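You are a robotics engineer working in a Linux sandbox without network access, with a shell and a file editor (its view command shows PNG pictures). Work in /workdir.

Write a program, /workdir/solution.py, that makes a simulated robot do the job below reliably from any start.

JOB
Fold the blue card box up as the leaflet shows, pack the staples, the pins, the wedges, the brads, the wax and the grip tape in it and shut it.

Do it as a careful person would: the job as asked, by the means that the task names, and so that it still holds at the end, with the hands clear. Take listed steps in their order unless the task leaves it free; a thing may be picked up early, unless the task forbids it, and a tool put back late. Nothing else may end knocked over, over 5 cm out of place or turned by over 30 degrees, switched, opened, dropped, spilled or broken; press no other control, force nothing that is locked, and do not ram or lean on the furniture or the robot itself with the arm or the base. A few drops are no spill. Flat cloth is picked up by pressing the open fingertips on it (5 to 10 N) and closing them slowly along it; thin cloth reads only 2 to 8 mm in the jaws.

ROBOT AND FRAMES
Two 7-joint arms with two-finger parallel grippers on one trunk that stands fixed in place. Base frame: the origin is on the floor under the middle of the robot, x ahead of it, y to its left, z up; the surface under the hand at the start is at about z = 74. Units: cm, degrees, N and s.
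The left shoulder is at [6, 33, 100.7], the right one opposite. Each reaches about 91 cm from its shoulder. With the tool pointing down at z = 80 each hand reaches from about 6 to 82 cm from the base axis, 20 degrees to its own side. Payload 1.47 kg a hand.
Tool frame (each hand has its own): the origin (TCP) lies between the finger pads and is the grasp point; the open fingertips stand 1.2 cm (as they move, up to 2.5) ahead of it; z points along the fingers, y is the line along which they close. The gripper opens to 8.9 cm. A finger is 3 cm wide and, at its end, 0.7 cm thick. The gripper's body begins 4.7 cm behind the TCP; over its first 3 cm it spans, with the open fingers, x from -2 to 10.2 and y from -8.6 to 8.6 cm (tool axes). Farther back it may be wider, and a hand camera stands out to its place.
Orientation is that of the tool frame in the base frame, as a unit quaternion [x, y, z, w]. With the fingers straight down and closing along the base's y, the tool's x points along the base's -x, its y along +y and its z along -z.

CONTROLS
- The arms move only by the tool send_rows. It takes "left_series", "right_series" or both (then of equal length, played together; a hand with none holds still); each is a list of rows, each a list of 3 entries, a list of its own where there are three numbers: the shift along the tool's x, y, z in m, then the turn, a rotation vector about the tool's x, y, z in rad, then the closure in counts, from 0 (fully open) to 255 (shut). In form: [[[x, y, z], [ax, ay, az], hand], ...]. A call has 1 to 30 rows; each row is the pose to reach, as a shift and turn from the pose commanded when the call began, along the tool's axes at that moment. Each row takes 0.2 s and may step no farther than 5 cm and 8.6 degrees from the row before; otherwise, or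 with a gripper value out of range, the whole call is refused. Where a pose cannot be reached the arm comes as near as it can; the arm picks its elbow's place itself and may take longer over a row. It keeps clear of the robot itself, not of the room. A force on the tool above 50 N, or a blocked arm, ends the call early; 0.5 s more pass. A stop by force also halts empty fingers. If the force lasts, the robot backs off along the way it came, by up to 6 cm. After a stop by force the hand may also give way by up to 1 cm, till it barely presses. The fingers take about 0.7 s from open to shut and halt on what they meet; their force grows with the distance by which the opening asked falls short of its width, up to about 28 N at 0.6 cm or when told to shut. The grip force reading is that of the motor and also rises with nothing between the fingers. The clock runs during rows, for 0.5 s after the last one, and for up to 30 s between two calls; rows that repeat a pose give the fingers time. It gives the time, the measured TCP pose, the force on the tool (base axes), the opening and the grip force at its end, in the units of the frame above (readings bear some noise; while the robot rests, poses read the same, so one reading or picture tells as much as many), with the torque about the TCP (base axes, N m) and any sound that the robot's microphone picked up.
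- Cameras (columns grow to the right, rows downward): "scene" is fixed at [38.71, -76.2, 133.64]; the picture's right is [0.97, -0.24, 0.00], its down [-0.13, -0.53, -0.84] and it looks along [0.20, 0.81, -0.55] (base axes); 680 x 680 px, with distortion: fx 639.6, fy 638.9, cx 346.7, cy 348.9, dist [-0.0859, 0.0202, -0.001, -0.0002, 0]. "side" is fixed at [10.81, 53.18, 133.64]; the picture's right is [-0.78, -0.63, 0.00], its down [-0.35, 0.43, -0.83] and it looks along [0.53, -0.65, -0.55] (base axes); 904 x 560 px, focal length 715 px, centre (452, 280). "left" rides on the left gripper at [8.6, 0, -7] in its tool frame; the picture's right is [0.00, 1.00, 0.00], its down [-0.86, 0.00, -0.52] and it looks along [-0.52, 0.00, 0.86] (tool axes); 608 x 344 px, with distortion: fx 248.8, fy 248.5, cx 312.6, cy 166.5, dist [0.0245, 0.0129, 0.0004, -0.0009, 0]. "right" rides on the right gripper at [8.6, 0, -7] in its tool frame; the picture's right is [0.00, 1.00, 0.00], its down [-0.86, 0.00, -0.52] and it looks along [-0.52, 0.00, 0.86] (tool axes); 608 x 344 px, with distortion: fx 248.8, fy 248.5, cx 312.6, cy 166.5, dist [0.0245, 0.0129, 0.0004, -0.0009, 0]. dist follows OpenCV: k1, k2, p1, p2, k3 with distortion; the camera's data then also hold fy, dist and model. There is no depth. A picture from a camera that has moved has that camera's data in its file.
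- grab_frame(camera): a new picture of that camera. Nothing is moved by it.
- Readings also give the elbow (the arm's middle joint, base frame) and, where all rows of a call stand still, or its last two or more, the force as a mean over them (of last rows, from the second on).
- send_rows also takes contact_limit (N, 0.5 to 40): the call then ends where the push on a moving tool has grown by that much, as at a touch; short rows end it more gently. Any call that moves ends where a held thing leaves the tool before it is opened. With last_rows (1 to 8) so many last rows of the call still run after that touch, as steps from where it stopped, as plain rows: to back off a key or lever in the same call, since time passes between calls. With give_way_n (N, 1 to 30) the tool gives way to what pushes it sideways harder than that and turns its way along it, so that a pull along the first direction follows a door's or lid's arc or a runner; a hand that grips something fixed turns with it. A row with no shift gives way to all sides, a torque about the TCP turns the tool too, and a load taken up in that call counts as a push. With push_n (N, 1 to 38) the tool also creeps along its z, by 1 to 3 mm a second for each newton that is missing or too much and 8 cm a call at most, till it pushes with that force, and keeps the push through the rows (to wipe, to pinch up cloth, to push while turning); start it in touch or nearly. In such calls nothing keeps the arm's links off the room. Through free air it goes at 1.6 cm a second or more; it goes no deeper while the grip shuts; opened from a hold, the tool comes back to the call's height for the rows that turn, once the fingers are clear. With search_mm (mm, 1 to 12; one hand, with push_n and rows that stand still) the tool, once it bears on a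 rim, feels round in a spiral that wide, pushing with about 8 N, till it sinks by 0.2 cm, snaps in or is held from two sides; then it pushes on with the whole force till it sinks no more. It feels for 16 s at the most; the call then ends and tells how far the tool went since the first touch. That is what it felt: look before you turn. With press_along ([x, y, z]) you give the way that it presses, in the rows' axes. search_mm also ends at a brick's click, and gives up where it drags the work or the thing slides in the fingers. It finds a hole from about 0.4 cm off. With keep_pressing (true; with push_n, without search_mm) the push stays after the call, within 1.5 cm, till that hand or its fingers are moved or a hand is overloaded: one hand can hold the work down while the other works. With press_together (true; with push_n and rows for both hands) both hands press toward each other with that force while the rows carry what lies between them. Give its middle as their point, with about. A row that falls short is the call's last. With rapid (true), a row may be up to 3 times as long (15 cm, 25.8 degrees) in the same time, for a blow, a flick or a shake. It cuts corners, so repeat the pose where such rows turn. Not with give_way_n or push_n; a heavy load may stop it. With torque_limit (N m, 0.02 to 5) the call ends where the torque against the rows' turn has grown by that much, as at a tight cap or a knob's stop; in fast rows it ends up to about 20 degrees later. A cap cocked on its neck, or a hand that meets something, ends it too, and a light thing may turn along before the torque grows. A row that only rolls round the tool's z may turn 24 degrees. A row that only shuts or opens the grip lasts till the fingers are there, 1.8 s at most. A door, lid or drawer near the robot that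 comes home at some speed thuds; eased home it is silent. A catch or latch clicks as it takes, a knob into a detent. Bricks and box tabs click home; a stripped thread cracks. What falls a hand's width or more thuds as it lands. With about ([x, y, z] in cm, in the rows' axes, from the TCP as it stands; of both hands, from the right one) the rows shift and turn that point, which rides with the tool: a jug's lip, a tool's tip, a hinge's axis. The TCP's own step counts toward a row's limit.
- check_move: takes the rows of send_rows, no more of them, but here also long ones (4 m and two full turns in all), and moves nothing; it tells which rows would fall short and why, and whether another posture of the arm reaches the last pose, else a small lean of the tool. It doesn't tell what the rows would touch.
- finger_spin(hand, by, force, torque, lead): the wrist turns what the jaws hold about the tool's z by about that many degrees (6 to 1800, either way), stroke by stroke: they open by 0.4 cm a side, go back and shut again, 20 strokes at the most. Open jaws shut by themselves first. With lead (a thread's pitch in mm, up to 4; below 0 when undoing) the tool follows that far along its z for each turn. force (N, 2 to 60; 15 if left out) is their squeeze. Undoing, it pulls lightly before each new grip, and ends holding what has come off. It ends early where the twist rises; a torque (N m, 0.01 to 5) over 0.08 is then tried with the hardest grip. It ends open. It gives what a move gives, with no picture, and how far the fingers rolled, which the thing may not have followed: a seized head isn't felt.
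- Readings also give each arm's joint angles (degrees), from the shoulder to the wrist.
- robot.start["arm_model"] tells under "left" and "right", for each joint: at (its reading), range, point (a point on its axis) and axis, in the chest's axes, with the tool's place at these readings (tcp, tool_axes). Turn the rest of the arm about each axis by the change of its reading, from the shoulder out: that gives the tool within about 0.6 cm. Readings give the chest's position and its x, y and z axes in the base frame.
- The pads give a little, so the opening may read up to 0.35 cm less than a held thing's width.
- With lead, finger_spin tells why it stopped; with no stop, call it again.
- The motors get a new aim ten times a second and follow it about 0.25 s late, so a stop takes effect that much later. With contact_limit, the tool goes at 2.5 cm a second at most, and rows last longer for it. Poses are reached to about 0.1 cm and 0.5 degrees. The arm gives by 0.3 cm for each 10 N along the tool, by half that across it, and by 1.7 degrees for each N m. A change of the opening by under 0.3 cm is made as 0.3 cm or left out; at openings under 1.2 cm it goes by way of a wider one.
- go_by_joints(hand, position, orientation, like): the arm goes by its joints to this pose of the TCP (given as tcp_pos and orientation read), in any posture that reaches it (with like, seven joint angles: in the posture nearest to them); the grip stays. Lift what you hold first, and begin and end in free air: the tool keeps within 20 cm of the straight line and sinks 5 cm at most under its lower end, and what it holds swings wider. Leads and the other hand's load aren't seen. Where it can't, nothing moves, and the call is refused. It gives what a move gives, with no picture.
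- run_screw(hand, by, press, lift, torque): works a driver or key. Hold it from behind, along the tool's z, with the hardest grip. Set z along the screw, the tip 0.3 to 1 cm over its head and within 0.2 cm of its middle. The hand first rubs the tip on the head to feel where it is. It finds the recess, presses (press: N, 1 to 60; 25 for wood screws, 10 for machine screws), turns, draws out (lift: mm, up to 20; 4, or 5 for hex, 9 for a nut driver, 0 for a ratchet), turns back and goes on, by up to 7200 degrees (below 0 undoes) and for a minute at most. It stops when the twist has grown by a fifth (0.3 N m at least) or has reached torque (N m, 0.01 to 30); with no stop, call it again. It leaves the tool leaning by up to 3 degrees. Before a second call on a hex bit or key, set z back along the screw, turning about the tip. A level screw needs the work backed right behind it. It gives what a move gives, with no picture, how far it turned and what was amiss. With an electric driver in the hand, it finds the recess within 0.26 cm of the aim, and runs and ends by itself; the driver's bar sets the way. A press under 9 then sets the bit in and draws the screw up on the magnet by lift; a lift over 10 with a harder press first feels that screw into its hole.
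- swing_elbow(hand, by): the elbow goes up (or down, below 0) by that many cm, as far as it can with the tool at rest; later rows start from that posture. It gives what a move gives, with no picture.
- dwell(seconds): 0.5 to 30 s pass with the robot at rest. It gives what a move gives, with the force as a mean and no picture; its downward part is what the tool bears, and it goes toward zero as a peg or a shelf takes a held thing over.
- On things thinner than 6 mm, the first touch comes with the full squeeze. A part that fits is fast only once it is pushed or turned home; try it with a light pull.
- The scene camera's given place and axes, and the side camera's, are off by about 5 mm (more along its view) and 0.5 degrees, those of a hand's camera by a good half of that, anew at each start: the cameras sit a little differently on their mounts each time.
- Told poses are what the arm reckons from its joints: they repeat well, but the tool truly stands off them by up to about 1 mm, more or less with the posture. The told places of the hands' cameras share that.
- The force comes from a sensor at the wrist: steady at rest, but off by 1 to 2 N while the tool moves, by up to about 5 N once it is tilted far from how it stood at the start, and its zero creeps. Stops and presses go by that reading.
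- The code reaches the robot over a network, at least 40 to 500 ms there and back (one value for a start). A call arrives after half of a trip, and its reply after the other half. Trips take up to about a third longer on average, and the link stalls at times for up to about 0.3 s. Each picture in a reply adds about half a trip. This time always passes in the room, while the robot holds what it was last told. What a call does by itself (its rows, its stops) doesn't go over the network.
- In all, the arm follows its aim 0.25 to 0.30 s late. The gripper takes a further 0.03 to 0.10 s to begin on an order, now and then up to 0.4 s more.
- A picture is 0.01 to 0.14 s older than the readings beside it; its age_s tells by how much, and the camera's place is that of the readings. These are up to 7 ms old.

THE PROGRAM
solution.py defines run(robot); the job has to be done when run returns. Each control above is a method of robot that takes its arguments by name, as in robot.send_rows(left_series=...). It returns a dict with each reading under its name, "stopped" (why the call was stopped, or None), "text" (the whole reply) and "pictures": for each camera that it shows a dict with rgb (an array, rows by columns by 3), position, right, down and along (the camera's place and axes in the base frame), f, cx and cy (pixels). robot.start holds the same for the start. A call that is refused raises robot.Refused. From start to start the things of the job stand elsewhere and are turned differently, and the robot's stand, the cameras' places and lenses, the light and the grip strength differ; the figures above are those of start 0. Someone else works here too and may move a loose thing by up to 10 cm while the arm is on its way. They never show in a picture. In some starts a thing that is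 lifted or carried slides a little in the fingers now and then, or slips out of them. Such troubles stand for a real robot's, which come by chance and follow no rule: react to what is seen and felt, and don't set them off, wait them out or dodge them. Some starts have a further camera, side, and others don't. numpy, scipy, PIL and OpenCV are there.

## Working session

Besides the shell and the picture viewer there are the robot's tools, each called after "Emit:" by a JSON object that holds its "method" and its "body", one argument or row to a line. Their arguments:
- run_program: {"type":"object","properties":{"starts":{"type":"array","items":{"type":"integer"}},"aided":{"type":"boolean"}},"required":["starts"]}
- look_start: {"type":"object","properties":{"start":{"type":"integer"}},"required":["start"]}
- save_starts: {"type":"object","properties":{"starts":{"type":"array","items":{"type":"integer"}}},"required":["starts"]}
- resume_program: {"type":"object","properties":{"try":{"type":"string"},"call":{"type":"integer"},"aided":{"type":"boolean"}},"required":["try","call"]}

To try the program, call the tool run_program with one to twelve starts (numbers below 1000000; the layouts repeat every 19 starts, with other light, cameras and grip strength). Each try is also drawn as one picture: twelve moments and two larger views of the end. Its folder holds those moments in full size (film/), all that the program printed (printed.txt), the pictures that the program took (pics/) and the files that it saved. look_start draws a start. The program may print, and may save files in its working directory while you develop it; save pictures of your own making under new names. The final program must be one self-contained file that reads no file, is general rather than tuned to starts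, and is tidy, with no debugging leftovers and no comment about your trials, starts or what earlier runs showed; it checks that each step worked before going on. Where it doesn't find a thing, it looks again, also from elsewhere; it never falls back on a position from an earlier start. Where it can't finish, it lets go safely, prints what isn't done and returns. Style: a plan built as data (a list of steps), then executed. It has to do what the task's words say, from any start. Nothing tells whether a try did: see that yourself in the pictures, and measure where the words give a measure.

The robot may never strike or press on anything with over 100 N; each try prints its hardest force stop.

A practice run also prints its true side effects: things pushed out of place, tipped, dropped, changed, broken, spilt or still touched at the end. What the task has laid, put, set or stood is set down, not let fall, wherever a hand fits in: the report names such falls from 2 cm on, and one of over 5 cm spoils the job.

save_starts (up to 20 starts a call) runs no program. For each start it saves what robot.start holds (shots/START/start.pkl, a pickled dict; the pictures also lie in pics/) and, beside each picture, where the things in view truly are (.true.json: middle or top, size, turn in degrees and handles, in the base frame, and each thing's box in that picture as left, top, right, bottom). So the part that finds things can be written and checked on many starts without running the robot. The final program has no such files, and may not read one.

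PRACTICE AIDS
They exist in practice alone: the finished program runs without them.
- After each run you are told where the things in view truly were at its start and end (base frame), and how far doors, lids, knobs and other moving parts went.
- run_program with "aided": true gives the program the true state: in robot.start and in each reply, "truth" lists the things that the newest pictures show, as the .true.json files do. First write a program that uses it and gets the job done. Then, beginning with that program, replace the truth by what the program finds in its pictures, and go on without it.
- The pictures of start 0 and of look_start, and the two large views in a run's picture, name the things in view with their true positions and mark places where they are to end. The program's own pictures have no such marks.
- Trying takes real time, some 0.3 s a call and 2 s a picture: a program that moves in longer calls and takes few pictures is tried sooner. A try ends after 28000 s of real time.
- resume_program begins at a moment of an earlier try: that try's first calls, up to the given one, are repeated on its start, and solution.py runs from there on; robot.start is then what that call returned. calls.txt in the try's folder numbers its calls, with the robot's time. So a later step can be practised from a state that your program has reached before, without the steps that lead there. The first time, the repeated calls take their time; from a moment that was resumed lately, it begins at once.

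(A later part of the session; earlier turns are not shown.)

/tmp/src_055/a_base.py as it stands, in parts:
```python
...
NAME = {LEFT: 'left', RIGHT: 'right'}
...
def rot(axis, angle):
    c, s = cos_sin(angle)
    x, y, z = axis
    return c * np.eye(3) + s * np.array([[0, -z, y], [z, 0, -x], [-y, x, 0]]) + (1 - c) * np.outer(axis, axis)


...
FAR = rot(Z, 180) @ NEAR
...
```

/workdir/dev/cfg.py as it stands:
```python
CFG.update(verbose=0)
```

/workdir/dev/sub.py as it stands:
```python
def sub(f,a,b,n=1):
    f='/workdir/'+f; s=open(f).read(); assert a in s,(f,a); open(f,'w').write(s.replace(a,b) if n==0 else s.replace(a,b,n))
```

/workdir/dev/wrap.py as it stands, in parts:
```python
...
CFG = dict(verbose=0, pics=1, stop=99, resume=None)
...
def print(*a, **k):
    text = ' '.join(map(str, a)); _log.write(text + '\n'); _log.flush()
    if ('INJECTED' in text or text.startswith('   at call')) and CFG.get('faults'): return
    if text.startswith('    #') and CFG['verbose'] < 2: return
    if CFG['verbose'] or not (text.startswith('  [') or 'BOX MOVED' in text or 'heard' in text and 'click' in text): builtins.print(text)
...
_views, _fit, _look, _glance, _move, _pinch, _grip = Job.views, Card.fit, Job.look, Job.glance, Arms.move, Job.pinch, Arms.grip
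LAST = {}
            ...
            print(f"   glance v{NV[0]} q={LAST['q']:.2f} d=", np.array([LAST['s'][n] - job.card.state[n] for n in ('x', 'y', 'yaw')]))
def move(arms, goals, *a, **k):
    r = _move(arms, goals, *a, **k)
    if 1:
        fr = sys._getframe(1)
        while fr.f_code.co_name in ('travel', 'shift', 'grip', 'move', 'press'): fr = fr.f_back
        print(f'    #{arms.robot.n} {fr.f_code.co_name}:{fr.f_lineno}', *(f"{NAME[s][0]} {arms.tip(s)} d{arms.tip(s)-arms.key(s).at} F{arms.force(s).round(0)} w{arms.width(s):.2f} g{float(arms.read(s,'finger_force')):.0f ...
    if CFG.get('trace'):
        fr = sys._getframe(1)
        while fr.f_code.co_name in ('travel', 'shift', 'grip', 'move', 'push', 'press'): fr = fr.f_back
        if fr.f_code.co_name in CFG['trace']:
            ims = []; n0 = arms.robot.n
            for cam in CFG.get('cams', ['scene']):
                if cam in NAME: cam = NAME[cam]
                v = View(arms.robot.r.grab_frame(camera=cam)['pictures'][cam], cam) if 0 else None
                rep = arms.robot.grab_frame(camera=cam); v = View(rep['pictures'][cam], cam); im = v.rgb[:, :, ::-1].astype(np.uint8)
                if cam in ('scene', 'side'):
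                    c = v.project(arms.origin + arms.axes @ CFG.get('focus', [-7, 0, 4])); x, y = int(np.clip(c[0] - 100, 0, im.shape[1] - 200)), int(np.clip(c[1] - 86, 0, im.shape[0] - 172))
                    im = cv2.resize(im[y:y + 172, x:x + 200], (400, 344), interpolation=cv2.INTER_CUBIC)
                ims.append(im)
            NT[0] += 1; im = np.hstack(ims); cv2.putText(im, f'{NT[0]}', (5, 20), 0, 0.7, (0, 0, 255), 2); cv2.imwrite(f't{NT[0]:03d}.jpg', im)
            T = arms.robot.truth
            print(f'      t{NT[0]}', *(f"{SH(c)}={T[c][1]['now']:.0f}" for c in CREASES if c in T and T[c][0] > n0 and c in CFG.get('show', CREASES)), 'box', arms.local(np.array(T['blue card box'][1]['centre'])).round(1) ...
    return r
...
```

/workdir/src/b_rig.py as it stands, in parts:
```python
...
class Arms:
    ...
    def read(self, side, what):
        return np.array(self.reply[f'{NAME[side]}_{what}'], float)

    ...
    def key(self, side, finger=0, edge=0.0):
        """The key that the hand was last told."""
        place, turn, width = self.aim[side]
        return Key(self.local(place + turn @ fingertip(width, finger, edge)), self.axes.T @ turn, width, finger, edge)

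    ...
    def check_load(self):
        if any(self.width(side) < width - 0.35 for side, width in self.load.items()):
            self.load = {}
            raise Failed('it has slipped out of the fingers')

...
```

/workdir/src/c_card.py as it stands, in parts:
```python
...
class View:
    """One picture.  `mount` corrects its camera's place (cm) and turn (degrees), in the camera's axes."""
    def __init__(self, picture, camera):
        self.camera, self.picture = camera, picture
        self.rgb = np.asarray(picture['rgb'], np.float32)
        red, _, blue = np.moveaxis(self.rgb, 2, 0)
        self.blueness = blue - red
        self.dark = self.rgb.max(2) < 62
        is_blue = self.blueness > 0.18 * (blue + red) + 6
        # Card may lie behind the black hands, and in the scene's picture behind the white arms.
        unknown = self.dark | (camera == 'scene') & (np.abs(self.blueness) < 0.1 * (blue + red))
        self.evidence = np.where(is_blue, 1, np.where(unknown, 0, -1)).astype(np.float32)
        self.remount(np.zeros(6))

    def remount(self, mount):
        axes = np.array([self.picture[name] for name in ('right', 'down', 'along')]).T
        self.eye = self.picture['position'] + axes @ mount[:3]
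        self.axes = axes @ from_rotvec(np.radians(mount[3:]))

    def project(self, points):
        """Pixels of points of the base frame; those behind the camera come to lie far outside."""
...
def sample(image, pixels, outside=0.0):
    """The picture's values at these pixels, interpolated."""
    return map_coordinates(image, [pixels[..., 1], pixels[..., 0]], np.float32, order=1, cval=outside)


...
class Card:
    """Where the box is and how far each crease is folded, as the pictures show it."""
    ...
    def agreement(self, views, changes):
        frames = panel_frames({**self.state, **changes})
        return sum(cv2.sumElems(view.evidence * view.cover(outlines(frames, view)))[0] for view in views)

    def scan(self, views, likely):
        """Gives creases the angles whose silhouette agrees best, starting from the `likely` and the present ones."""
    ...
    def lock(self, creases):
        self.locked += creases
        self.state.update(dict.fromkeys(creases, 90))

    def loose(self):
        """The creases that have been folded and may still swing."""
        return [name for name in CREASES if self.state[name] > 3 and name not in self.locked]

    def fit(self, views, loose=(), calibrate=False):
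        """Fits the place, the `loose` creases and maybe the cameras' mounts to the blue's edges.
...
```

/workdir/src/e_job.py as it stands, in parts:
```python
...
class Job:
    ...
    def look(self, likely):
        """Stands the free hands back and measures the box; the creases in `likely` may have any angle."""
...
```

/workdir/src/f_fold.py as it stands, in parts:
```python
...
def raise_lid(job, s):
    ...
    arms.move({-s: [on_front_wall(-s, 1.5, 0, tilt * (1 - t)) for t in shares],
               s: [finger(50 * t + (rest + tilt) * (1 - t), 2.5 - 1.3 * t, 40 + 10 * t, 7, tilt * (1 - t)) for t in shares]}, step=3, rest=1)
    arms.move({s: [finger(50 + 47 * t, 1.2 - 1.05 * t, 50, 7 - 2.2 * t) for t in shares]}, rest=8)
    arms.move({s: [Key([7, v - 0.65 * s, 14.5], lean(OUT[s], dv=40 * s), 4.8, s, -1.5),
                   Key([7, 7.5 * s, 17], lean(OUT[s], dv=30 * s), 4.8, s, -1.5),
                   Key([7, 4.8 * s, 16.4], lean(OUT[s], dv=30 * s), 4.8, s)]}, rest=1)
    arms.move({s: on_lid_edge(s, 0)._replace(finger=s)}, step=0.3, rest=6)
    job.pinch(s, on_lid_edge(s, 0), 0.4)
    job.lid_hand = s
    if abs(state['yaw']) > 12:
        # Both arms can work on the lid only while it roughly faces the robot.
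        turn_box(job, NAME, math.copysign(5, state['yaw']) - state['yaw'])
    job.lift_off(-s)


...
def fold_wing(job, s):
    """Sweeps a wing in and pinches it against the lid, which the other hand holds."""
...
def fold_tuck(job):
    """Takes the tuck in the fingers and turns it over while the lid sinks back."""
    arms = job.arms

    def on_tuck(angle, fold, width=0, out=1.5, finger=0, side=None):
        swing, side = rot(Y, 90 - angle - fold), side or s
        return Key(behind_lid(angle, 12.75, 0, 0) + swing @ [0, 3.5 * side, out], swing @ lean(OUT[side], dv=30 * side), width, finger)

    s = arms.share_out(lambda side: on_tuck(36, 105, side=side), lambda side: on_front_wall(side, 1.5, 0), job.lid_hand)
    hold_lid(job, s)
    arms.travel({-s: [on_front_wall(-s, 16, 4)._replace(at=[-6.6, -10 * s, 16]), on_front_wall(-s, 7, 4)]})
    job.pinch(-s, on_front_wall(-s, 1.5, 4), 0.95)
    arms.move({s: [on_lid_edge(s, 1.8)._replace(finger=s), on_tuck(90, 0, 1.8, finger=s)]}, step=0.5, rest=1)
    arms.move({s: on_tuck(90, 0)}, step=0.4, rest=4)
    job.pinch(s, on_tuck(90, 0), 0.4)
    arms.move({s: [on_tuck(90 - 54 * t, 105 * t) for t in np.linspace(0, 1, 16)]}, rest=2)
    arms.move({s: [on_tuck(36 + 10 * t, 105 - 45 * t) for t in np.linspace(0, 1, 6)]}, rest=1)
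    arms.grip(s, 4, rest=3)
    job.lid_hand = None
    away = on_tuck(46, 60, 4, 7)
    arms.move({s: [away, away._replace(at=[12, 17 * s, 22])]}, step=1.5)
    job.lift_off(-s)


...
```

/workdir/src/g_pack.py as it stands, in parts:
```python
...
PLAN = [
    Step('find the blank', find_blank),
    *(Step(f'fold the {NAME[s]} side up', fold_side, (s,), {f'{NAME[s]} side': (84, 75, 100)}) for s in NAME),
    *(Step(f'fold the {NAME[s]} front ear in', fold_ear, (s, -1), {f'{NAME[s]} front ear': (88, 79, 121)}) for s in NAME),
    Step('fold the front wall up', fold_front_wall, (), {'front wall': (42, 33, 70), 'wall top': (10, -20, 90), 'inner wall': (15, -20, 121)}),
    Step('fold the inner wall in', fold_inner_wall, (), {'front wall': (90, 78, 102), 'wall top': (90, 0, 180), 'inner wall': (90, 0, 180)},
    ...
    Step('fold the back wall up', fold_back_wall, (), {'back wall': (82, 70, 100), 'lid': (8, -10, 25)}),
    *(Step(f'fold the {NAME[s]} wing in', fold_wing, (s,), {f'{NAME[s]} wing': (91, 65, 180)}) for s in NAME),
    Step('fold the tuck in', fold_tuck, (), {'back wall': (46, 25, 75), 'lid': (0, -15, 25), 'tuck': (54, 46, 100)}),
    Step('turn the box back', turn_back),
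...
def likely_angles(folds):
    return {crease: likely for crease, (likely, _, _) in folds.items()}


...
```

```bash
cd /workdir; cat dev/sh.py; grep -n "  \[\| ?\[\|Trouble" runs/069_start49/log.txt | cut -c1-220 | sed -n 10,30p; python3 dev/sh.py 069_start49 12 13 14; grep -n "  \[\| ?\[\|Trouble" runs/069_start56/log.txt | cut -c1-220 | sed -n 1,8p
```

```text
import sys,glob,cv2,numpy as np
d=sorted(glob.glob('/workdir/runs/*'))[-1] if sys.argv[1]=='-' else glob.glob(f'/workdir/runs/{sys.argv[1]}*')[0]
fs=[d+'/v%03d.jpg'%int(a) for a in sys.argv[2:]] or sorted(glob.glob(d+'/v*.jpg'))[-3:]
im=np.vstack([cv2.imread(f) for f in fs]); 
if len(fs)>3: im=cv2.resize(im,None,fx=.7,fy=.7,interpolation=cv2.INTER_AREA)
cv2.imwrite('/tmp/m.png',im)
172:  [255 t=539 v10] right back ear in: q=0.95 err(0.0,0.2,-0) at(44,3,33) wt=90/80 iw=90/99 lbe=89/88 rbe=88/87
191:  [276 t=585 v11] back wall up: q=0.83 err(0.2,0.4,1) at(43,3,6) wt=90/78 iw=90/101 bw=84/84 lid=6/6 lbe=89/89 rbe=88
204:  [293 t=626 v12] left wing in: q=0.81 err(0.2,0.3,1) at(43,3,6) bw=86/81 lid=2/8 lbe=89/89 lw=98/93 rbe=88/89
220:  [315 t=677 v13] right wing in: q=0.75 err(0.3,0.4,1) at(43,3,6) bw=85/81 lid=2/8 lbe=89/89 lw=96/93 rbe=88/89 rw=32/91
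222:Trouble in "fold the right wing in": the right wing is at 32 degrees
227:  [322 t=689 v14] right wing in: q=0.89 err(0.1,0.2,-1) at(44,3,7) bw=41 lbe=87/88 lw=93/93 rbe=87/87 rw=97/91
254: ?[365 t=777 v15] right wing in: q=0.17 err(0.8,0.4,0) at(44,3,7) bw=41/82 lid=0/7 lbe=87/89 lw=93/93 rbe=87/89 rw=97/96
256:Trouble in "fold the right wing in": the box cannot be made out
261:  [372 t=789 v16] right wing in: q=0.89 err(0.1,0.2,-1) at(44,3,8) bw=44 lbe=87/88 lw=93/93 rbe=87/87 rw=101/96
287: ?[414 t=876 v17] right wing in: q=0.15 err(0.8,0.3,0) at(44,3,8) bw=44/82 lid=0/7 lbe=87/89 lw=93/93 rbe=87/89 rw=101/98
289:Trouble in "fold the right wing in": the box cannot be made out
294:  [421 t=889 v18] right wing in: q=0.88 err(0.1,0.2,-0) at(44,4,10) bw=46 lbe=87/88 lw=93/93 rbe=87/87 rw=103/98
319:  [459 t=972 v19] right wing in: q=0.89 err(0.3,0.3,-0) at(43,4,10) bw=87/82 lid=0/7 lbe=87/89 lw=94/93 rbe=87/89 rw=66/98
334:  [477 t=1009 v20] tuck in: q=0.88 err(0.1,0.2,-1) at(44,4,9) bw=44 tuck=54 lbe=87/88 lw=93/93 rbe=87/87 rw=99/98
343:  [491 t=1032 v21] turn the box back: q=0.87 err(0.0,0.2,-0) at(44,4,33) bw=42 tuck=54 lbe=85/88 lw=93/93 rbe=87/87 rw=101/98
356:  [510 t=1065 v22] press the tabs home again: q=0.86 err(-0.0,0.2,-1) at(44,3,32) bw=41 tuck=53 lbe=84/88 lw=94/93 rbe=86/87 rw=102/98
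373:  [536 t=1110 v23] pack the staples: q=0.87 err(0.0,0.2,-1) at(44,3,32) bw=41 tuck=53 lbe=84/88 lw=93/93 rbe=87/87 rw=101/98
394:  [568 t=1162 v24] pack the pins: q=0.87 err(-0.0,0.2,-1) at(44,3,32) bw=41 tuck=52 lbe=84/88 lw=93/93 rbe=87/87 rw=102/98
411:  [594 t=1205 v25] pack the wedges: q=0.87 err(-0.0,0.2,-1) at(44,3,32) bw=41 tuck=53 lbe=84/88 lw=93/93 rbe=87/87 rw=102/98
428:  [620 t=1246 v26] pack the brads: q=0.87 err(-0.0,0.2,-1) at(44,3,32) bw=41 tuck=53 lbe=83/88 lw=93/93 rbe=87/87 rw=103/98
445:  [646 t=1288 v27] pack the wax: q=0.86 err(-0.0,0.2,-1) at(44,3,32) bw=41 tuck=53 lbe=83/88 lw=93/93 rbe=87/87 rw=102/98
5:  [18 t=22 v1] find the blank: q=0.93 err(0.0,0.1,0) at(36,6,9)
29:  [51 t=96 v2] left side up: q=0.91 err(0.1,0.0,-1) at(36,6,9) ls=79/83
55:  [85 t=172 v3] right side up: q=0.87 err(0.1,0.0,0) at(36,6,9) ls=79/83 rs=110/83
57:Trouble in "fold the right side up": the right side is at 110 degrees
59:  [89 t=174 v4] right side up: q=0.88 err(0.1,0.1,0) at(36,6,9) ls=80/83 rs=80/83
73:  [111 t=215 v5] left front ear in: q=0.88 err(0.1,0.2,0) at(36,6,9) ls=80/83 lfe=85/85 rs=79/83
87:  [133 t=257 v6] right front ear in: q=0.88 err(0.0,0.1,0) at(36,6,9) ls=80/83 lfe=86/85 rs=81/83 rfe=85/84
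115:  [171 t=330 v7] front wall up: q=0.84 err(0.0,0.2,-1) at(37,6,9) fw=42 wt=11 iw=17/29 ls=79/82 lfe=86/85 rs=78/82 rfe=86/84
```

View /tmp/m.png

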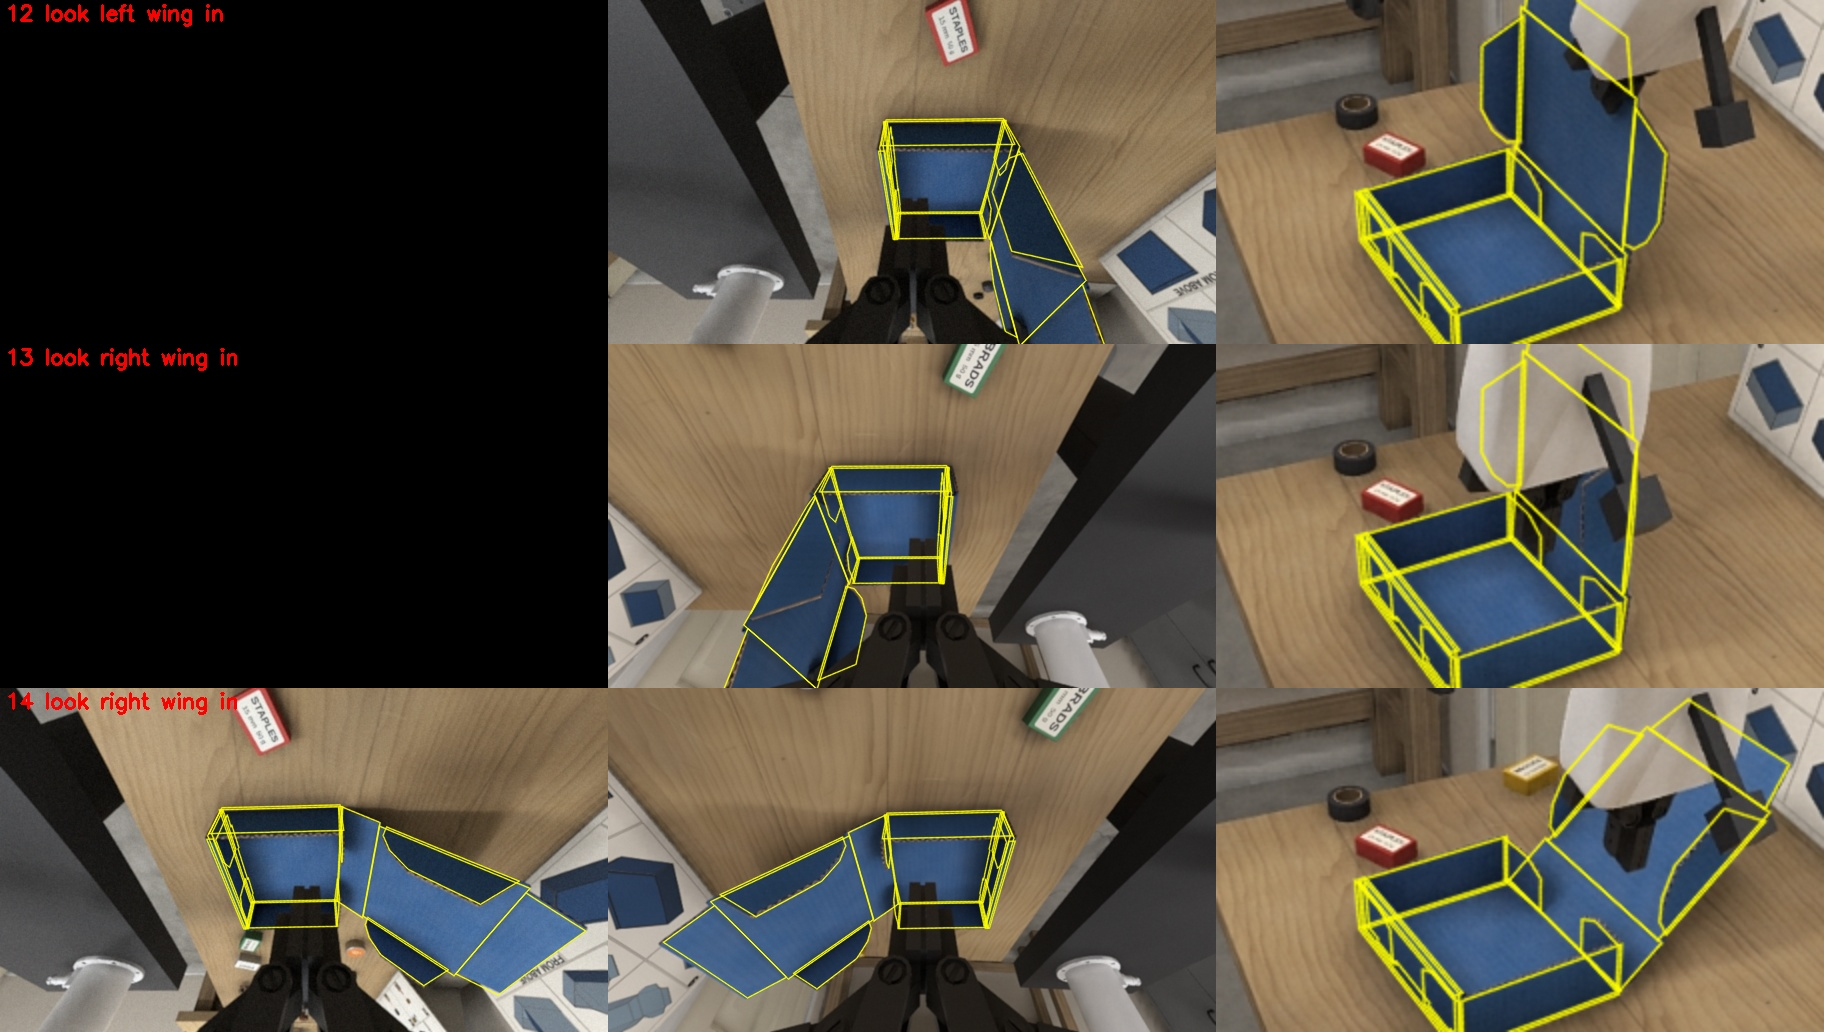

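```bash
cd /workdir; cat dev/refit.py; cat > /tmp/w.py <<'E'
import pickle,glob,sys,cv2,numpy as np
src=''.join(open(f).read() for f in sorted(glob.glob('/workdir/src/[a-z]_*.py')))
exec(src)
def load(f):
    st,mounts,pics,truth,tag=pickle.load(open(f,'rb'))
    card=Card(); card.state=st; card.mounts=mounts
    vs=[]
    for c,p in pics:
        v=View({**p,'rgb':cv2.imdecode(p['rgb'],1)},c); v.remount(mounts[c]); vs.append(v)
    return card,vs,truth,tag
card,vs,truth,tag=load('/workdir/runs/069_start49/p013.pkl')
print(tag,{k:round(v) for k,v in card.state.items()})
for a in range(0,130,10): print(a,[round(card.agreement([v],{'right wing':a})) for v in vs])
E
python3 /tmp/w.py
```

```text
# refit saved looks: q and error, from the true state
import pickle,glob,sys
for f in sorted(glob.glob(sys.argv[1]+'/[a-z]_*.py')): exec(open(f).read())
for run in sys.argv[2:]:
  out=[]
  for f in sorted(glob.glob(f'/workdir/runs/{run}/p*.pkl')):
    st,mo,vs,T,tag=pickle.load(open(f,'rb')); c=Card(); c.state=dict(st); c.mounts=mo
    views=[]
    for cam,p in vs:
        p=dict(p); p['rgb']=cv2.imdecode(p['rgb'],1); v=View(p,cam); v.remount(mo[cam]); views.append(v)
    b=T.get('blue card box')
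    if not b: continue
    c.state.update({k:T[k]['now'] for k in CREASES if k in T}); c.state.update(x=b['centre'][0],y=b['centre'][1],yaw=b['yaw']+90)
    s0=dict(c.state); q=c.fit(views,[k for k in c.loose() if k not in PLAN[6].locks or s0['front wall']<80])
    good=dict(c.state); c.state['x']+=3; c.state['yaw']+=10; c.state['y']-=3; qb=c.fit(views)
    out.append(f"{q:.2f}"+(f"/{qb:.2f}" if abs(c.state['x']-good['x'])+abs(c.state['y']-good['y'])>1 else '')+('!' if math.hypot(good['x']-s0['x'],good['y']-s0['y'])>.4 else ''))
  print(run,*out)
look right wing in {'x': 43, 'y': 3, 'yaw': 6, 'front wall': 90, 'wall top': 90, 'inner wall': 90, 'back wall': 85, 'lid': 2, 'tuck': 0, 'left side': 90, 'left front ear': 90, 'left back ear': 89, 'left wing': 96, 'right side': 90, 'right front ear': 90, 'right back ear': 88, 'right wing': 32}
0 [18686, 8182]
10 [19766, 8355]
20 [20945, 8526]
30 [22126, 8690]
40 [22309, 8694]
50 [22251, 8689]
60 [22263, 8689]
70 [22276, 8690]
80 [22295, 8694]
90 [22334, 8698]
100 [22379, 8700]
110 [22396, 8700]
120 [22438, 8706]
```

```bash
cd /workdir; python3 dev/sh.py 069_start56 3 4; cat >> /tmp/w.py <<'E'
card,vs,truth,tag=load('/workdir/runs/069_start56/p003.pkl')
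print(tag,{k:round(v) for k,v in card.state.items()})
for a in range(60,130,6): print(a,[round(card.agreement([v],{'right side':a})) for v in vs])
E
python3 /tmp/w.py | tail -13
```

```text
look right side up {'x': 36, 'y': 6, 'yaw': 9, 'front wall': 0, 'wall top': 0, 'inner wall': 0, 'back wall': 0, 'lid': 0, 'tuck': 0, 'left side': 79, 'left front ear': 0, 'left back ear': 0, 'left wing': 0, 'right side': 110, 'right front ear': 0, 'right back ear': 0, 'right wing': 0}
60 [29664, 32908, 10238]
66 [29686, 32983, 10329]
72 [29701, 33016, 10444]
78 [29755, 33040, 10582]
84 [29897, 33076, 10772]
90 [29911, 33141, 10952]
96 [29725, 33142, 11151]
102 [29456, 33163, 11378]
108 [29248, 33201, 11572]
114 [28971, 33255, 11722]
120 [28705, 33276, 11742]
126 [28408, 33290, 11789]
```

View /tmp/m.png

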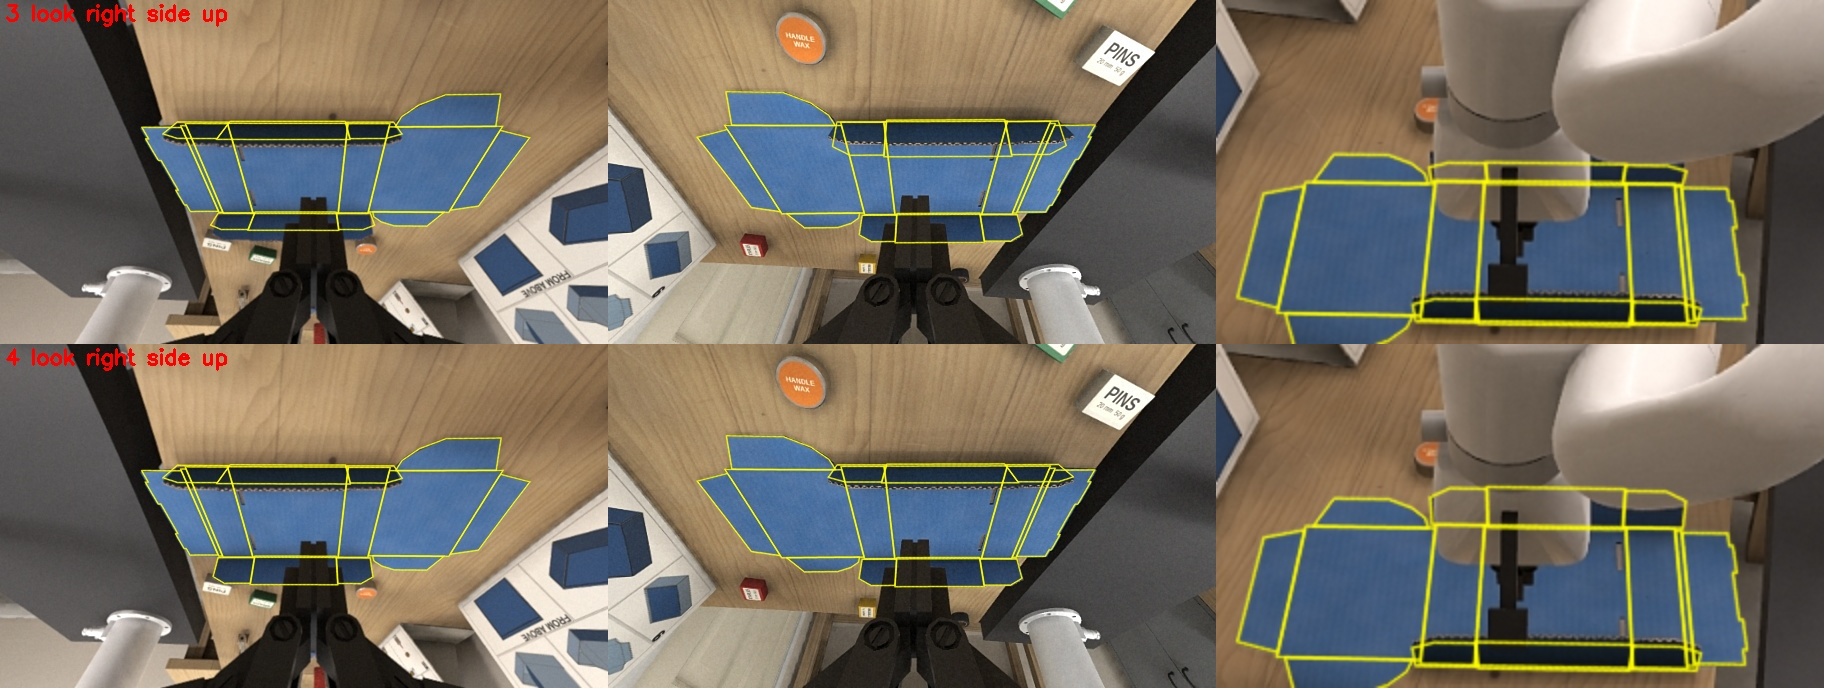

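```bash
cd /workdir; cat > /tmp/w2.py <<'E'
exec(open('/tmp/w.py').read().split("card,vs,truth,tag=load('/workdir/runs/069_start49")[0])
rows=[]
for d in sorted(glob.glob('/workdir/runs/0[56][2-9]_*')):
    f=d+'/p001.pkl'
    try: card,vs,truth,tag=load(f)
    except Exception: continue
    if 'blank' not in tag: continue
    v=vs[-1]; r,g,b=np.moveaxis(cv2.GaussianBlur(v.rgb,(0,0),1),2,0); ratio=(b-r)/(b+r+1)
    # table ring round the box
    pts=np.array([[card.state['x']+x,card.state['y']+y,74] for x in np.arange(-12,25,1.) for y in np.arange(-30,31,1.)])
    val=sample(ratio,v.project(pts)); wood=np.median(val[val<-0.12]) if (val<-0.12).any() else 0
    # hand body
    arm=[]
    for h in vs[:2]:
        p=h.eye+h.axes@np.array([0,9,-12.]) ; px=v.project(p+np.random.randn(100,3)*1.0); arm+=list(sample(ratio,px))
    blue=np.median(val[val>0.2])
    print(d[-12:],f'wood {wood:.2f} p90 {np.percentile(val[val<wood+0.1],95):.2f} arm {np.percentile(arm,10):.2f} {np.median(arm):.2f} {np.percentile(arm,90):.2f} blue {blue:.2f} whole-median {np.median(ratio[ratio<-0.12]):.2f} p20 {np.percentile(ratio,20):.2f}')
E
python3 /tmp/w2.py
```

```text
s/055_start0 wood -0.22 p90 -0.20 arm -0.07 0.01 0.02 blue 0.38 whole-median -0.22 p20 -0.20
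/055_start11 wood -0.23 p90 -0.20 arm -0.07 -0.04 -0.02 blue 0.36 whole-median -0.23 p20 -0.21
/055_start13 wood -0.27 p90 -0.24 arm -0.09 -0.02 0.00 blue 0.31 whole-median -0.26 p20 -0.26
s/055_start3 wood -0.22 p90 -0.17 arm -0.04 -0.01 0.01 blue 0.37 whole-median -0.21 p20 -0.20
/058_start11 wood -0.23 p90 -0.20 arm -0.07 -0.05 -0.02 blue 0.36 whole-median -0.23 p20 -0.21
/058_start18 wood -0.27 p90 -0.25 arm -0.07 -0.03 0.22 blue 0.33 whole-median -0.26 p20 -0.25
s/058_start3 wood -0.22 p90 -0.17 arm -0.04 -0.01 0.01 blue 0.37 whole-median -0.21 p20 -0.20
s/058_start9 wood -0.19 p90 -0.14 arm -0.05 0.03 0.03 blue 0.39 whole-median -0.18 p20 -0.09
s/059_start1 wood -0.24 p90 -0.19 arm -0.22 -0.02 -0.02 blue 0.34 whole-median -0.23 p20 -0.17
s/059_start2 wood -0.27 p90 -0.23 arm -0.07 -0.03 0.02 blue 0.33 whole-median -0.26 p20 -0.25
/059_start22 wood -0.23 p90 -0.17 arm -0.03 -0.01 0.01 blue 0.37 whole-median -0.22 p20 -0.21
s/059_start4 wood -0.19 p90 -0.17 arm -0.11 -0.01 0.00 blue 0.38 whole-median -0.19 p20 -0.17
s/059_start5 wood -0.25 p90 -0.22 arm -0.05 -0.00 0.05 blue 0.34 whole-median -0.24 p20 -0.20
s/059_start6 wood -0.20 p90 -0.15 arm -0.04 -0.00 0.01 blue 0.38 whole-median -0.20 p20 -0.19
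s/059_start7 wood -0.24 p90 -0.21 arm -0.05 -0.02 0.36 blue 0.35 whole-median -0.24 p20 -0.23
s/059_start8 wood -0.21 p90 -0.17 arm -0.03 0.01 0.02 blue 0.38 whole-median -0.20 p20 -0.19
/062_start25 wood -0.25 p90 -0.20 arm -0.10 -0.07 -0.04 blue 0.34 whole-median -0.24 p20 -0.23
/062_start28 wood -0.19 p90 -0.16 arm -0.04 -0.00 0.02 blue 0.40 whole-median -0.19 p20 -0.16
/062_start29 wood -0.28 p90 -0.23 arm -0.07 0.01 0.29 blue 0.33 whole-median -0.27 p20 -0.26
/062_start30 wood -0.24 p90 -0.19 arm -0.10 -0.07 -0.04 blue 0.34 whole-median -0.24 p20 -0.17
/062_start31 wood -0.14 p90 -0.09 arm 0.03 0.07 0.07 blue 0.44 whole-median -0.15 p20 0.01
/062_start33 wood -0.22 p90 -0.16 arm -0.06 -0.01 -0.00 blue 0.37 whole-median -0.21 p20 -0.19
/062_start34 wood -0.23 p90 -0.21 arm -0.23 -0.06 -0.01 blue 0.34 whole-median -0.23 p20 -0.23
/062_start35 wood -0.28 p90 -0.26 arm -0.10 -0.05 -0.04 blue 0.31 whole-median -0.27 p20 -0.27
/062_start37 wood -0.20 p90 -0.17 arm -0.05 -0.00 0.02 blue 0.38 whole-median -0.21 p20 -0.20
/068_start38 wood -0.24 p90 -0.18 arm -0.08 -0.04 -0.03 blue 0.36 whole-median -0.24 p20 -0.14
/068_start41 wood -0.31 p90 -0.26 arm -0.12 -0.09 -0.08 blue 0.29 whole-median -0.23 p20 -0.29
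/068_start42 wood -0.30 p90 -0.25 arm -0.16 -0.11 -0.09 blue 0.28 whole-median -0.18 p20 -0.29
/068_start45 wood -0.25 p90 -0.22 arm -0.06 -0.03 -0.01 blue 0.34 whole-median -0.24 p20 -0.23
/068_start48 wood -0.22 p90 -0.20 arm -0.08 -0.03 -0.01 blue 0.36 whole-median -0.21 p20 -0.11
/068_start53 wood -0.19 p90 -0.16 arm -0.02 0.01 0.02 blue 0.40 whole-median -0.18 p20 -0.18
/069_start36 wood -0.19 p90 -0.17 arm -0.02 0.01 0.05 blue 0.38 whole-median -0.19 p20 -0.18
/069_start43 wood -0.23 p90 -0.21 arm -0.07 -0.02 0.00 blue 0.37 whole-median -0.23 p20 -0.21
/069_start49 wood -0.25 p90 -0.22 arm -0.06 -0.04 -0.04 blue 0.34 whole-median -0.25 p20 -0.24
/069_start53 wood -0.19 p90 -0.16 arm -0.03 0.01 0.02 blue 0.40 whole-median -0.18 p20 -0.18
/069_start56 wood -0.28 p90 -0.24 arm -0.14 -0.11 -0.07 blue 0.30 whole-median -0.20 p20 -0.21
/069_start72 wood -0.24 p90 -0.21 arm -0.10 -0.02 0.03 blue 0.35 whole-median -0.24 p20 -0.19
```

```bash
cd /workdir; cat > /tmp/w3.py <<'E'
exec(open('/tmp/w.py').read().split("card,vs,truth,tag=load('/workdir/runs/069_start49")[0])
for d in sorted(glob.glob('/workdir/runs/06[29]_*')):
    out=[]
    for f in sorted(glob.glob(d+'/p0*.pkl'))[::2]:
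        card,vs,truth,tag=load(f); v=vs[-1]
        r,g,b=np.moveaxis(v.rgb,2,0); ratio=(b-r)/(b+r+1)
        out.append(f"{np.median(ratio[(v.evidence>0)&~v.dark]):.2f}")
    print(d[-12:],*out)
E
python3 /tmp/w3.py
```

```text
/062_start25 0.34 0.34 0.34 0.34 0.34 0.34 0.35 0.34 0.34 0.34 0.34 0.35
/062_start28 0.39 0.40 0.40 0.40 0.40 0.39 0.40 0.40 0.40 0.40 0.39 0.39
/062_start29 0.33 0.34 0.34 0.34 0.34 0.34 0.34 0.34 0.34 0.34 0.34 0.36
/062_start30 0.34 0.34 0.34 0.34 0.34 0.34 0.34 0.34 0.34 0.34 0.34 0.34
/062_start31 0.44 0.44 0.44 0.44 0.44 0.42 0.44 0.44 0.44 0.43 0.42 0.42
/062_start33 0.37 0.37 0.37 0.37 0.37 0.37 0.37 0.37 0.37 0.37 0.37 0.36
/062_start34 0.34 0.34 0.35 0.35 0.35 0.35 0.35
/062_start35 0.31 0.32 0.32 0.32 0.32 0.32 0.31 0.32 0.32 0.32 0.32 0.32
/062_start37 0.38 0.38 0.38 0.38 0.38 0.38 0.38 0.38 0.38 0.38 0.38 0.38
/069_start36 0.38 0.39 0.39 0.39 0.39 0.37 0.39 0.39 0.39 0.39 0.38 0.41
/069_start43 0.37 0.38 0.37 0.37 0.37 0.37 0.38 0.38 0.37 0.37 0.37 0.38
/069_start49 0.33 0.34 0.34 0.34 0.34 0.35 0.35 0.35 0.35 0.36 0.35 0.35 0.35 0.35 0.37
/069_start53 0.40 0.40 0.40 0.40 0.40 0.37 0.40 0.40 0.40 0.40 0.40 0.37
/069_start56 0.30 0.31 0.31 0.31 0.31 0.31 0.30 0.31 0.31 0.31 0.30 0.30
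/069_start72 0.35 0.35 0.35 0.36 0.36 0.36 0.37 0.36 0.36 0.35 0.35 0.38
```

```bash
cd /workdir; cp -r src /tmp/src_old; python3 - <<'E'
exec(open('/workdir/dev/sub.py').read())
sub('src/c_card.py', """        is_blue = self.blueness > 0.18 * (blue + red) + 6
        # Card may lie behind the black hands, and in the scene's picture behind the white arms.
        unknown = self.dark | (camera == 'scene') & (np.abs(self.blueness) < 0.1 * (blue + red))
""", """        is_blue, hue = self.blueness > 0.18 * (blue + red) + 6, self.blueness / (blue + red + 1)
        # Card may lie behind the black hands, and in the scene's picture behind the white arms.
        white = np.median(hue[is_blue & ~self.dark]) - 0.38 if np.any(is_blue & ~self.dark) else 0
        unknown = self.dark | (camera == 'scene') & (np.abs(hue - white) < 0.1)
""")
E
cat > dev/relook.py <<'E'
# replay the measuring part of look() on saved looks; usage: relook.py SRCDIR RUNGLOB...
import pickle,glob,sys,cv2,numpy as np
exec(''.join(open(f).read() for f in sorted(glob.glob(sys.argv[1]+'/[a-z]_*.py'))))
SH=lambda n: ''.join(w[0] for w in n.split()) if ' ' in n else n
for pat in sys.argv[2:]:
  for d in sorted(glob.glob(f'/workdir/runs/{pat}*')):
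    prev=None; out=[]; qs=[]
    for f in sorted(glob.glob(d+'/p0*.pkl')):
        st,mounts,pics,T,tag=pickle.load(open(f,'rb'))
        if not tag.startswith('look'): continue
        i=[k for k,s in enumerate(PLAN) if s.title.replace('fold the ','')==tag[5:]]
        if not i or prev is None: prev=st; continue
        i=i[0]; step=PLAN[i]
        if step.action is pack and step.details!=('wax',): prev=st; continue
        card=Card(); card.mounts=mounts; card.state={**prev,**{k:st[k] for k in ('x','y','yaw')}}
        for s in PLAN[:i]: card.lock(s.locks)
        views=[]
        for c,p in pics:
            v=View({**p,'rgb':cv2.imdecode(p['rgb'],1)},c); v.remount(mounts[c]); views.append(v)
        likely=likely_angles(step.folds); before=dict(card.state)
        card.state={**before,**likely}
        card.fit(views,[n for n in card.loose() if n not in likely])
        card.state.update({c:before[c] for c in likely}); card.scan(views,likely)
        q=card.fit(views,card.loose()); qs.append(q)
        for c,(_,lo,hi) in step.folds.items():
            a=card.state[c]; t=T[c]['now'] if c in T else None
            if not lo<=a<=hi or (t is not None and abs(a-t)>8 and c not in('wall top','inner wall')): out.append(f"{f[-7:-4]}:{SH(c)}={a:.0f}/{t if t is None else round(t)}"+('!' if not lo<=a<=hi else ''))
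        prev=st
    if qs: print(d[-12:],f'q {min(qs):.2f} {np.mean(qs):.3f}',*out,flush=True)
E
(python3 dev/relook.py /tmp/src_old 062 069 > /tmp/old.txt &  python3 dev/relook.py src 062 069 > /tmp/new.txt; wait); paste -d'\n' /tmp/old.txt /tmp/new.txt
```

```text
/062_start25 q 0.71 0.903 012:lw=101/88 013:rw=117/90
/062_start25 q 0.78 0.942 012:lw=101/88
/062_start28 q 0.91 0.956 013:rw=106/91
/062_start28 q 0.91 0.957 013:rw=101/91
/062_start29 q 0.80 0.915 013:rw=120/90
/062_start29 q 0.84 0.927 012:lw=97/89 013:rw=120/90
/062_start30 q 0.79 0.933 007:fw=52/None! 013:lw=120/88
/062_start30 q 0.88 0.949 007:fw=52/None! 013:lw=109/88
/062_start31 q 0.92 0.968 012:lw=114/91
/062_start31 q 0.93 0.970 012:lw=114/91
/062_start33 q 0.84 0.915 012:lw=110/90 013:rw=119/89
/062_start33 q 0.84 0.916 012:lw=110/90 013:rw=118/89
/062_start34 q 0.94 0.957 002:ls=0/1! 003:ls=12/12! 009:fw=42/None! 010:fw=42/None! 011:fw=41/None! 012:fw=41/None! 013:fw=41/None!
/062_start34 q 0.93 0.957 002:ls=0/1! 003:ls=12/12! 009:fw=42/None! 010:fw=42/None! 011:fw=41/None! 012:fw=41/None! 013:fw=42/None!
/062_start35 q 0.79 0.874 009:lbe=96/87 012:lw=113/90 013:rw=120/90
/062_start35 q 0.81 0.891 012:lw=113/90 013:rw=120/90
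/062_start37 q 0.73 0.942 012:lw=103/91 013:rw=119/90
/062_start37 q 0.73 0.943 012:lw=103/91 013:rw=119/90
/069_start36 q 0.82 0.941 012:lw=105/90 013:rw=118/92
/069_start36 q 0.82 0.942 012:lw=110/90 013:rw=118/92
/069_start43 q 0.81 0.887 012:lw=119/88
/069_start43 q 0.75 0.885 012:lw=119/88
/069_start49 q 0.46 0.833 013:rw=31/91! 014:rw=0/91! 015:rw=54/96! 017:rw=54/98! 019:rw=54/98!
/069_start49 q 0.46 0.837 013:rw=120/91 014:rw=0/91! 015:rw=54/96! 017:rw=54/98! 019:rw=54/98!
/069_start53 q 0.81 0.954 012:lw=114/92 013:rw=118/92
/069_start53 q 0.79 0.954 012:lw=114/92 013:rw=118/92
/069_start56 q 0.69 0.846 003:rs=110/83! 013:lw=115/90 014:rw=119/90
/069_start56 q 0.85 0.936 013:lw=115/90 014:rw=119/90
/069_start72 q 0.89 0.944 012:lw=99/88 013:rw=120/91
/069_start72 q 0.90 0.947 012:lw=99/88 013:rw=120/91
```

```bash
cd /workdir; python3 - <<'E'
exec(open('/workdir/dev/sub.py').read())
sub('src/f_fold.py', """    job.lid_hand = s
    if abs(state['yaw']) > 12:""", """    job.lid_hand = s
    state.update({'back wall': 82, 'lid': 8})
    if abs(state['yaw']) > 12:""")
sub('src/f_fold.py', """    \"\"\"Takes the tuck in the fingers and turns it over while the lid sinks back.\"\"\"
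    arms = job.arms
""", """    \"\"\"Takes the tuck in the fingers and turns it over while the lid sinks back.\"\"\"
    arms = job.arms
    # A wing that has sprung partly out again shows only once the lid leans back.
    for side in [side for side in NAME if not job.lid_hand and job.card.state[f'{NAME[side]} wing'] < 78]:
        fold_wing(job, side)
        job.look({f'{NAME[side]} wing': 91})
""")
sub('src/g_pack.py', """wing': (91, 65, 180)})""", """wing': (91, 25, 180)})""")
sub('src/g_pack.py', """{'back wall': (46, 25, 75), 'lid': (0, -15, 25), 'tuck': (54, 46, 100)}),""",
"""{'back wall': (46, 25, 75), 'lid': (0, -15, 25), 'tuck': (54, 46, 100),
                                             'left wing': (91, 78, 121), 'right wing': (91, 78, 121)}),""")
E
python3 dev/relook.py src 062 069 | cut -c1-150; ls runs/069_start49/st*.pkl runs/069_start72/st*.pkl | tr '\n' ' '
```

```text
/062_start25 q 0.78 0.942 012:lw=101/88
/062_start28 q 0.91 0.957 013:rw=101/91
/062_start29 q 0.84 0.927 012:lw=97/89 013:rw=120/90
/062_start30 q 0.88 0.949 007:fw=52/None! 013:lw=109/88
/062_start31 q 0.93 0.970 012:lw=114/91
/062_start33 q 0.84 0.916 012:lw=110/90 013:rw=118/89
/062_start34 q 0.93 0.957 002:ls=0/1! 003:ls=12/12! 009:fw=42/None! 010:fw=42/None! 011:fw=41/None! 012:fw=41/None! 013:fw=42/None!
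/062_start35 q 0.81 0.892 012:lw=113/90 013:rw=120/90
/062_start37 q 0.73 0.942 012:lw=103/91 013:rw=119/90
/069_start36 q 0.82 0.942 012:lw=110/90 013:rw=118/92
/069_start43 q 0.75 0.884 012:lw=119/88
/069_start49 q 0.46 0.837 013:rw=120/91 014:rw=0/91! 015:rw=54/96 017:rw=54/98 019:rw=54/98
/069_start53 q 0.79 0.954 012:lw=114/92 013:rw=118/92
/069_start56 q 0.85 0.936 013:lw=115/90 014:rw=119/90
/069_start72 q 0.90 0.947 012:lw=99/88 013:rw=120/91
runs/069_start49/st112.pkl runs/069_start49/st135.pkl runs/069_start49/st168.pkl runs/069_start49/st18.pkl runs/069_start49/st200.pkl runs/069_start49/st217.pkl runs/069_start49/st236.pkl runs/069_start49/st255.pkl runs/069_start49/st276.pkl runs/069_start49/st293.pkl runs/069_start49/st459.pkl runs/069_start49/st477.pkl runs/069_start49/st491.pkl runs/069_start49/st510.pkl runs/069_start49/st52.pkl runs/069_start49/st536.pkl runs/069_start49/st568.pkl runs/069_start49/st594.pkl runs/069_start49/st620.pkl runs/069_start49/st646.pkl runs/069_start49/st688.pkl runs/069_start49/st88.pkl runs/069_start72/st119.pkl runs/069_start72/st141.pkl runs/069_start72/st175.pkl runs/069_start72/st18.pkl runs/069_start72/st208.pkl runs/069_start72/st226.pkl runs/069_start72/st245.pkl runs/069_start72/st264.pkl runs/069_start72/st285.pkl runs/069_start72/st296.pkl runs/069_start72/st313.pkl runs/069_start72/st335.pkl runs/069_start72/st349.pkl runs/069_start72/st367.pkl runs/069_start72/st393.pkl runs/069_start72/st419.pkl runs/069_start72/st445.pkl runs/069_start72/st471.pkl runs/069_start72/st497.pkl runs/069_start72/st523.pkl runs/069_start72/st58.pkl runs/069_start72/st97.pkl 
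```

```bash
cd /workdir; python3 - <<'E'
exec(open('/workdir/dev/sub.py').read())
sub('dev/wrap.py', """def move(arms, goals, *a, **k):
    r = _move(arms, goals, *a, **k)
""", """def move(arms, goals, *a, **k):
    who = sys._getframe(1).f_code.co_name
    if CFG.get('weak_wing') and who == 'fold_wing' and k.get('step') == 0.4:
        CFG['weak_wing'] -= 1; print('   weak wing'); s, ks = next(iter(goals.items())); goals = {s: ks[:2]}
    if who == 'pack' and k.get('step') == 2.5 and k.get('rest') == 3 and CFG.get('drop', {}).get(LAST['step'][9:]):
        at, yaw = CFG['drop'].pop(LAST['step'][9:]); s, ks = next(iter(goals.items())); print('   dropping at', at)
        _move(arms, {s: [ks[0], ks[1]._replace(at=[*at[:2], 7.2], turn=rot(Z, yaw) @ FAR), ks[1]._replace(at=at, turn=rot(Z, yaw) @ FAR)]}, step=2.5, rest=1)
        load, arms.load = arms.load, {}
        _move(arms, {s: arms.key(s)._replace(width=5)}, rest=3); _move(arms, {s: arms.key(s)._replace(width=ks[1].width)}, rest=3); arms.load = load; arms.check_load()
    r = _move(arms, goals, *a, **k)
""")
E
dev/b "verbose=1, resume=('069_start72',296), weak_wing=1, drop={'pins':([-1,1,7.2],30),'brads':([2,3,7.2],0),'grip tape':([-1,-3,7.2],0)}"
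```

```text
(no output)
```

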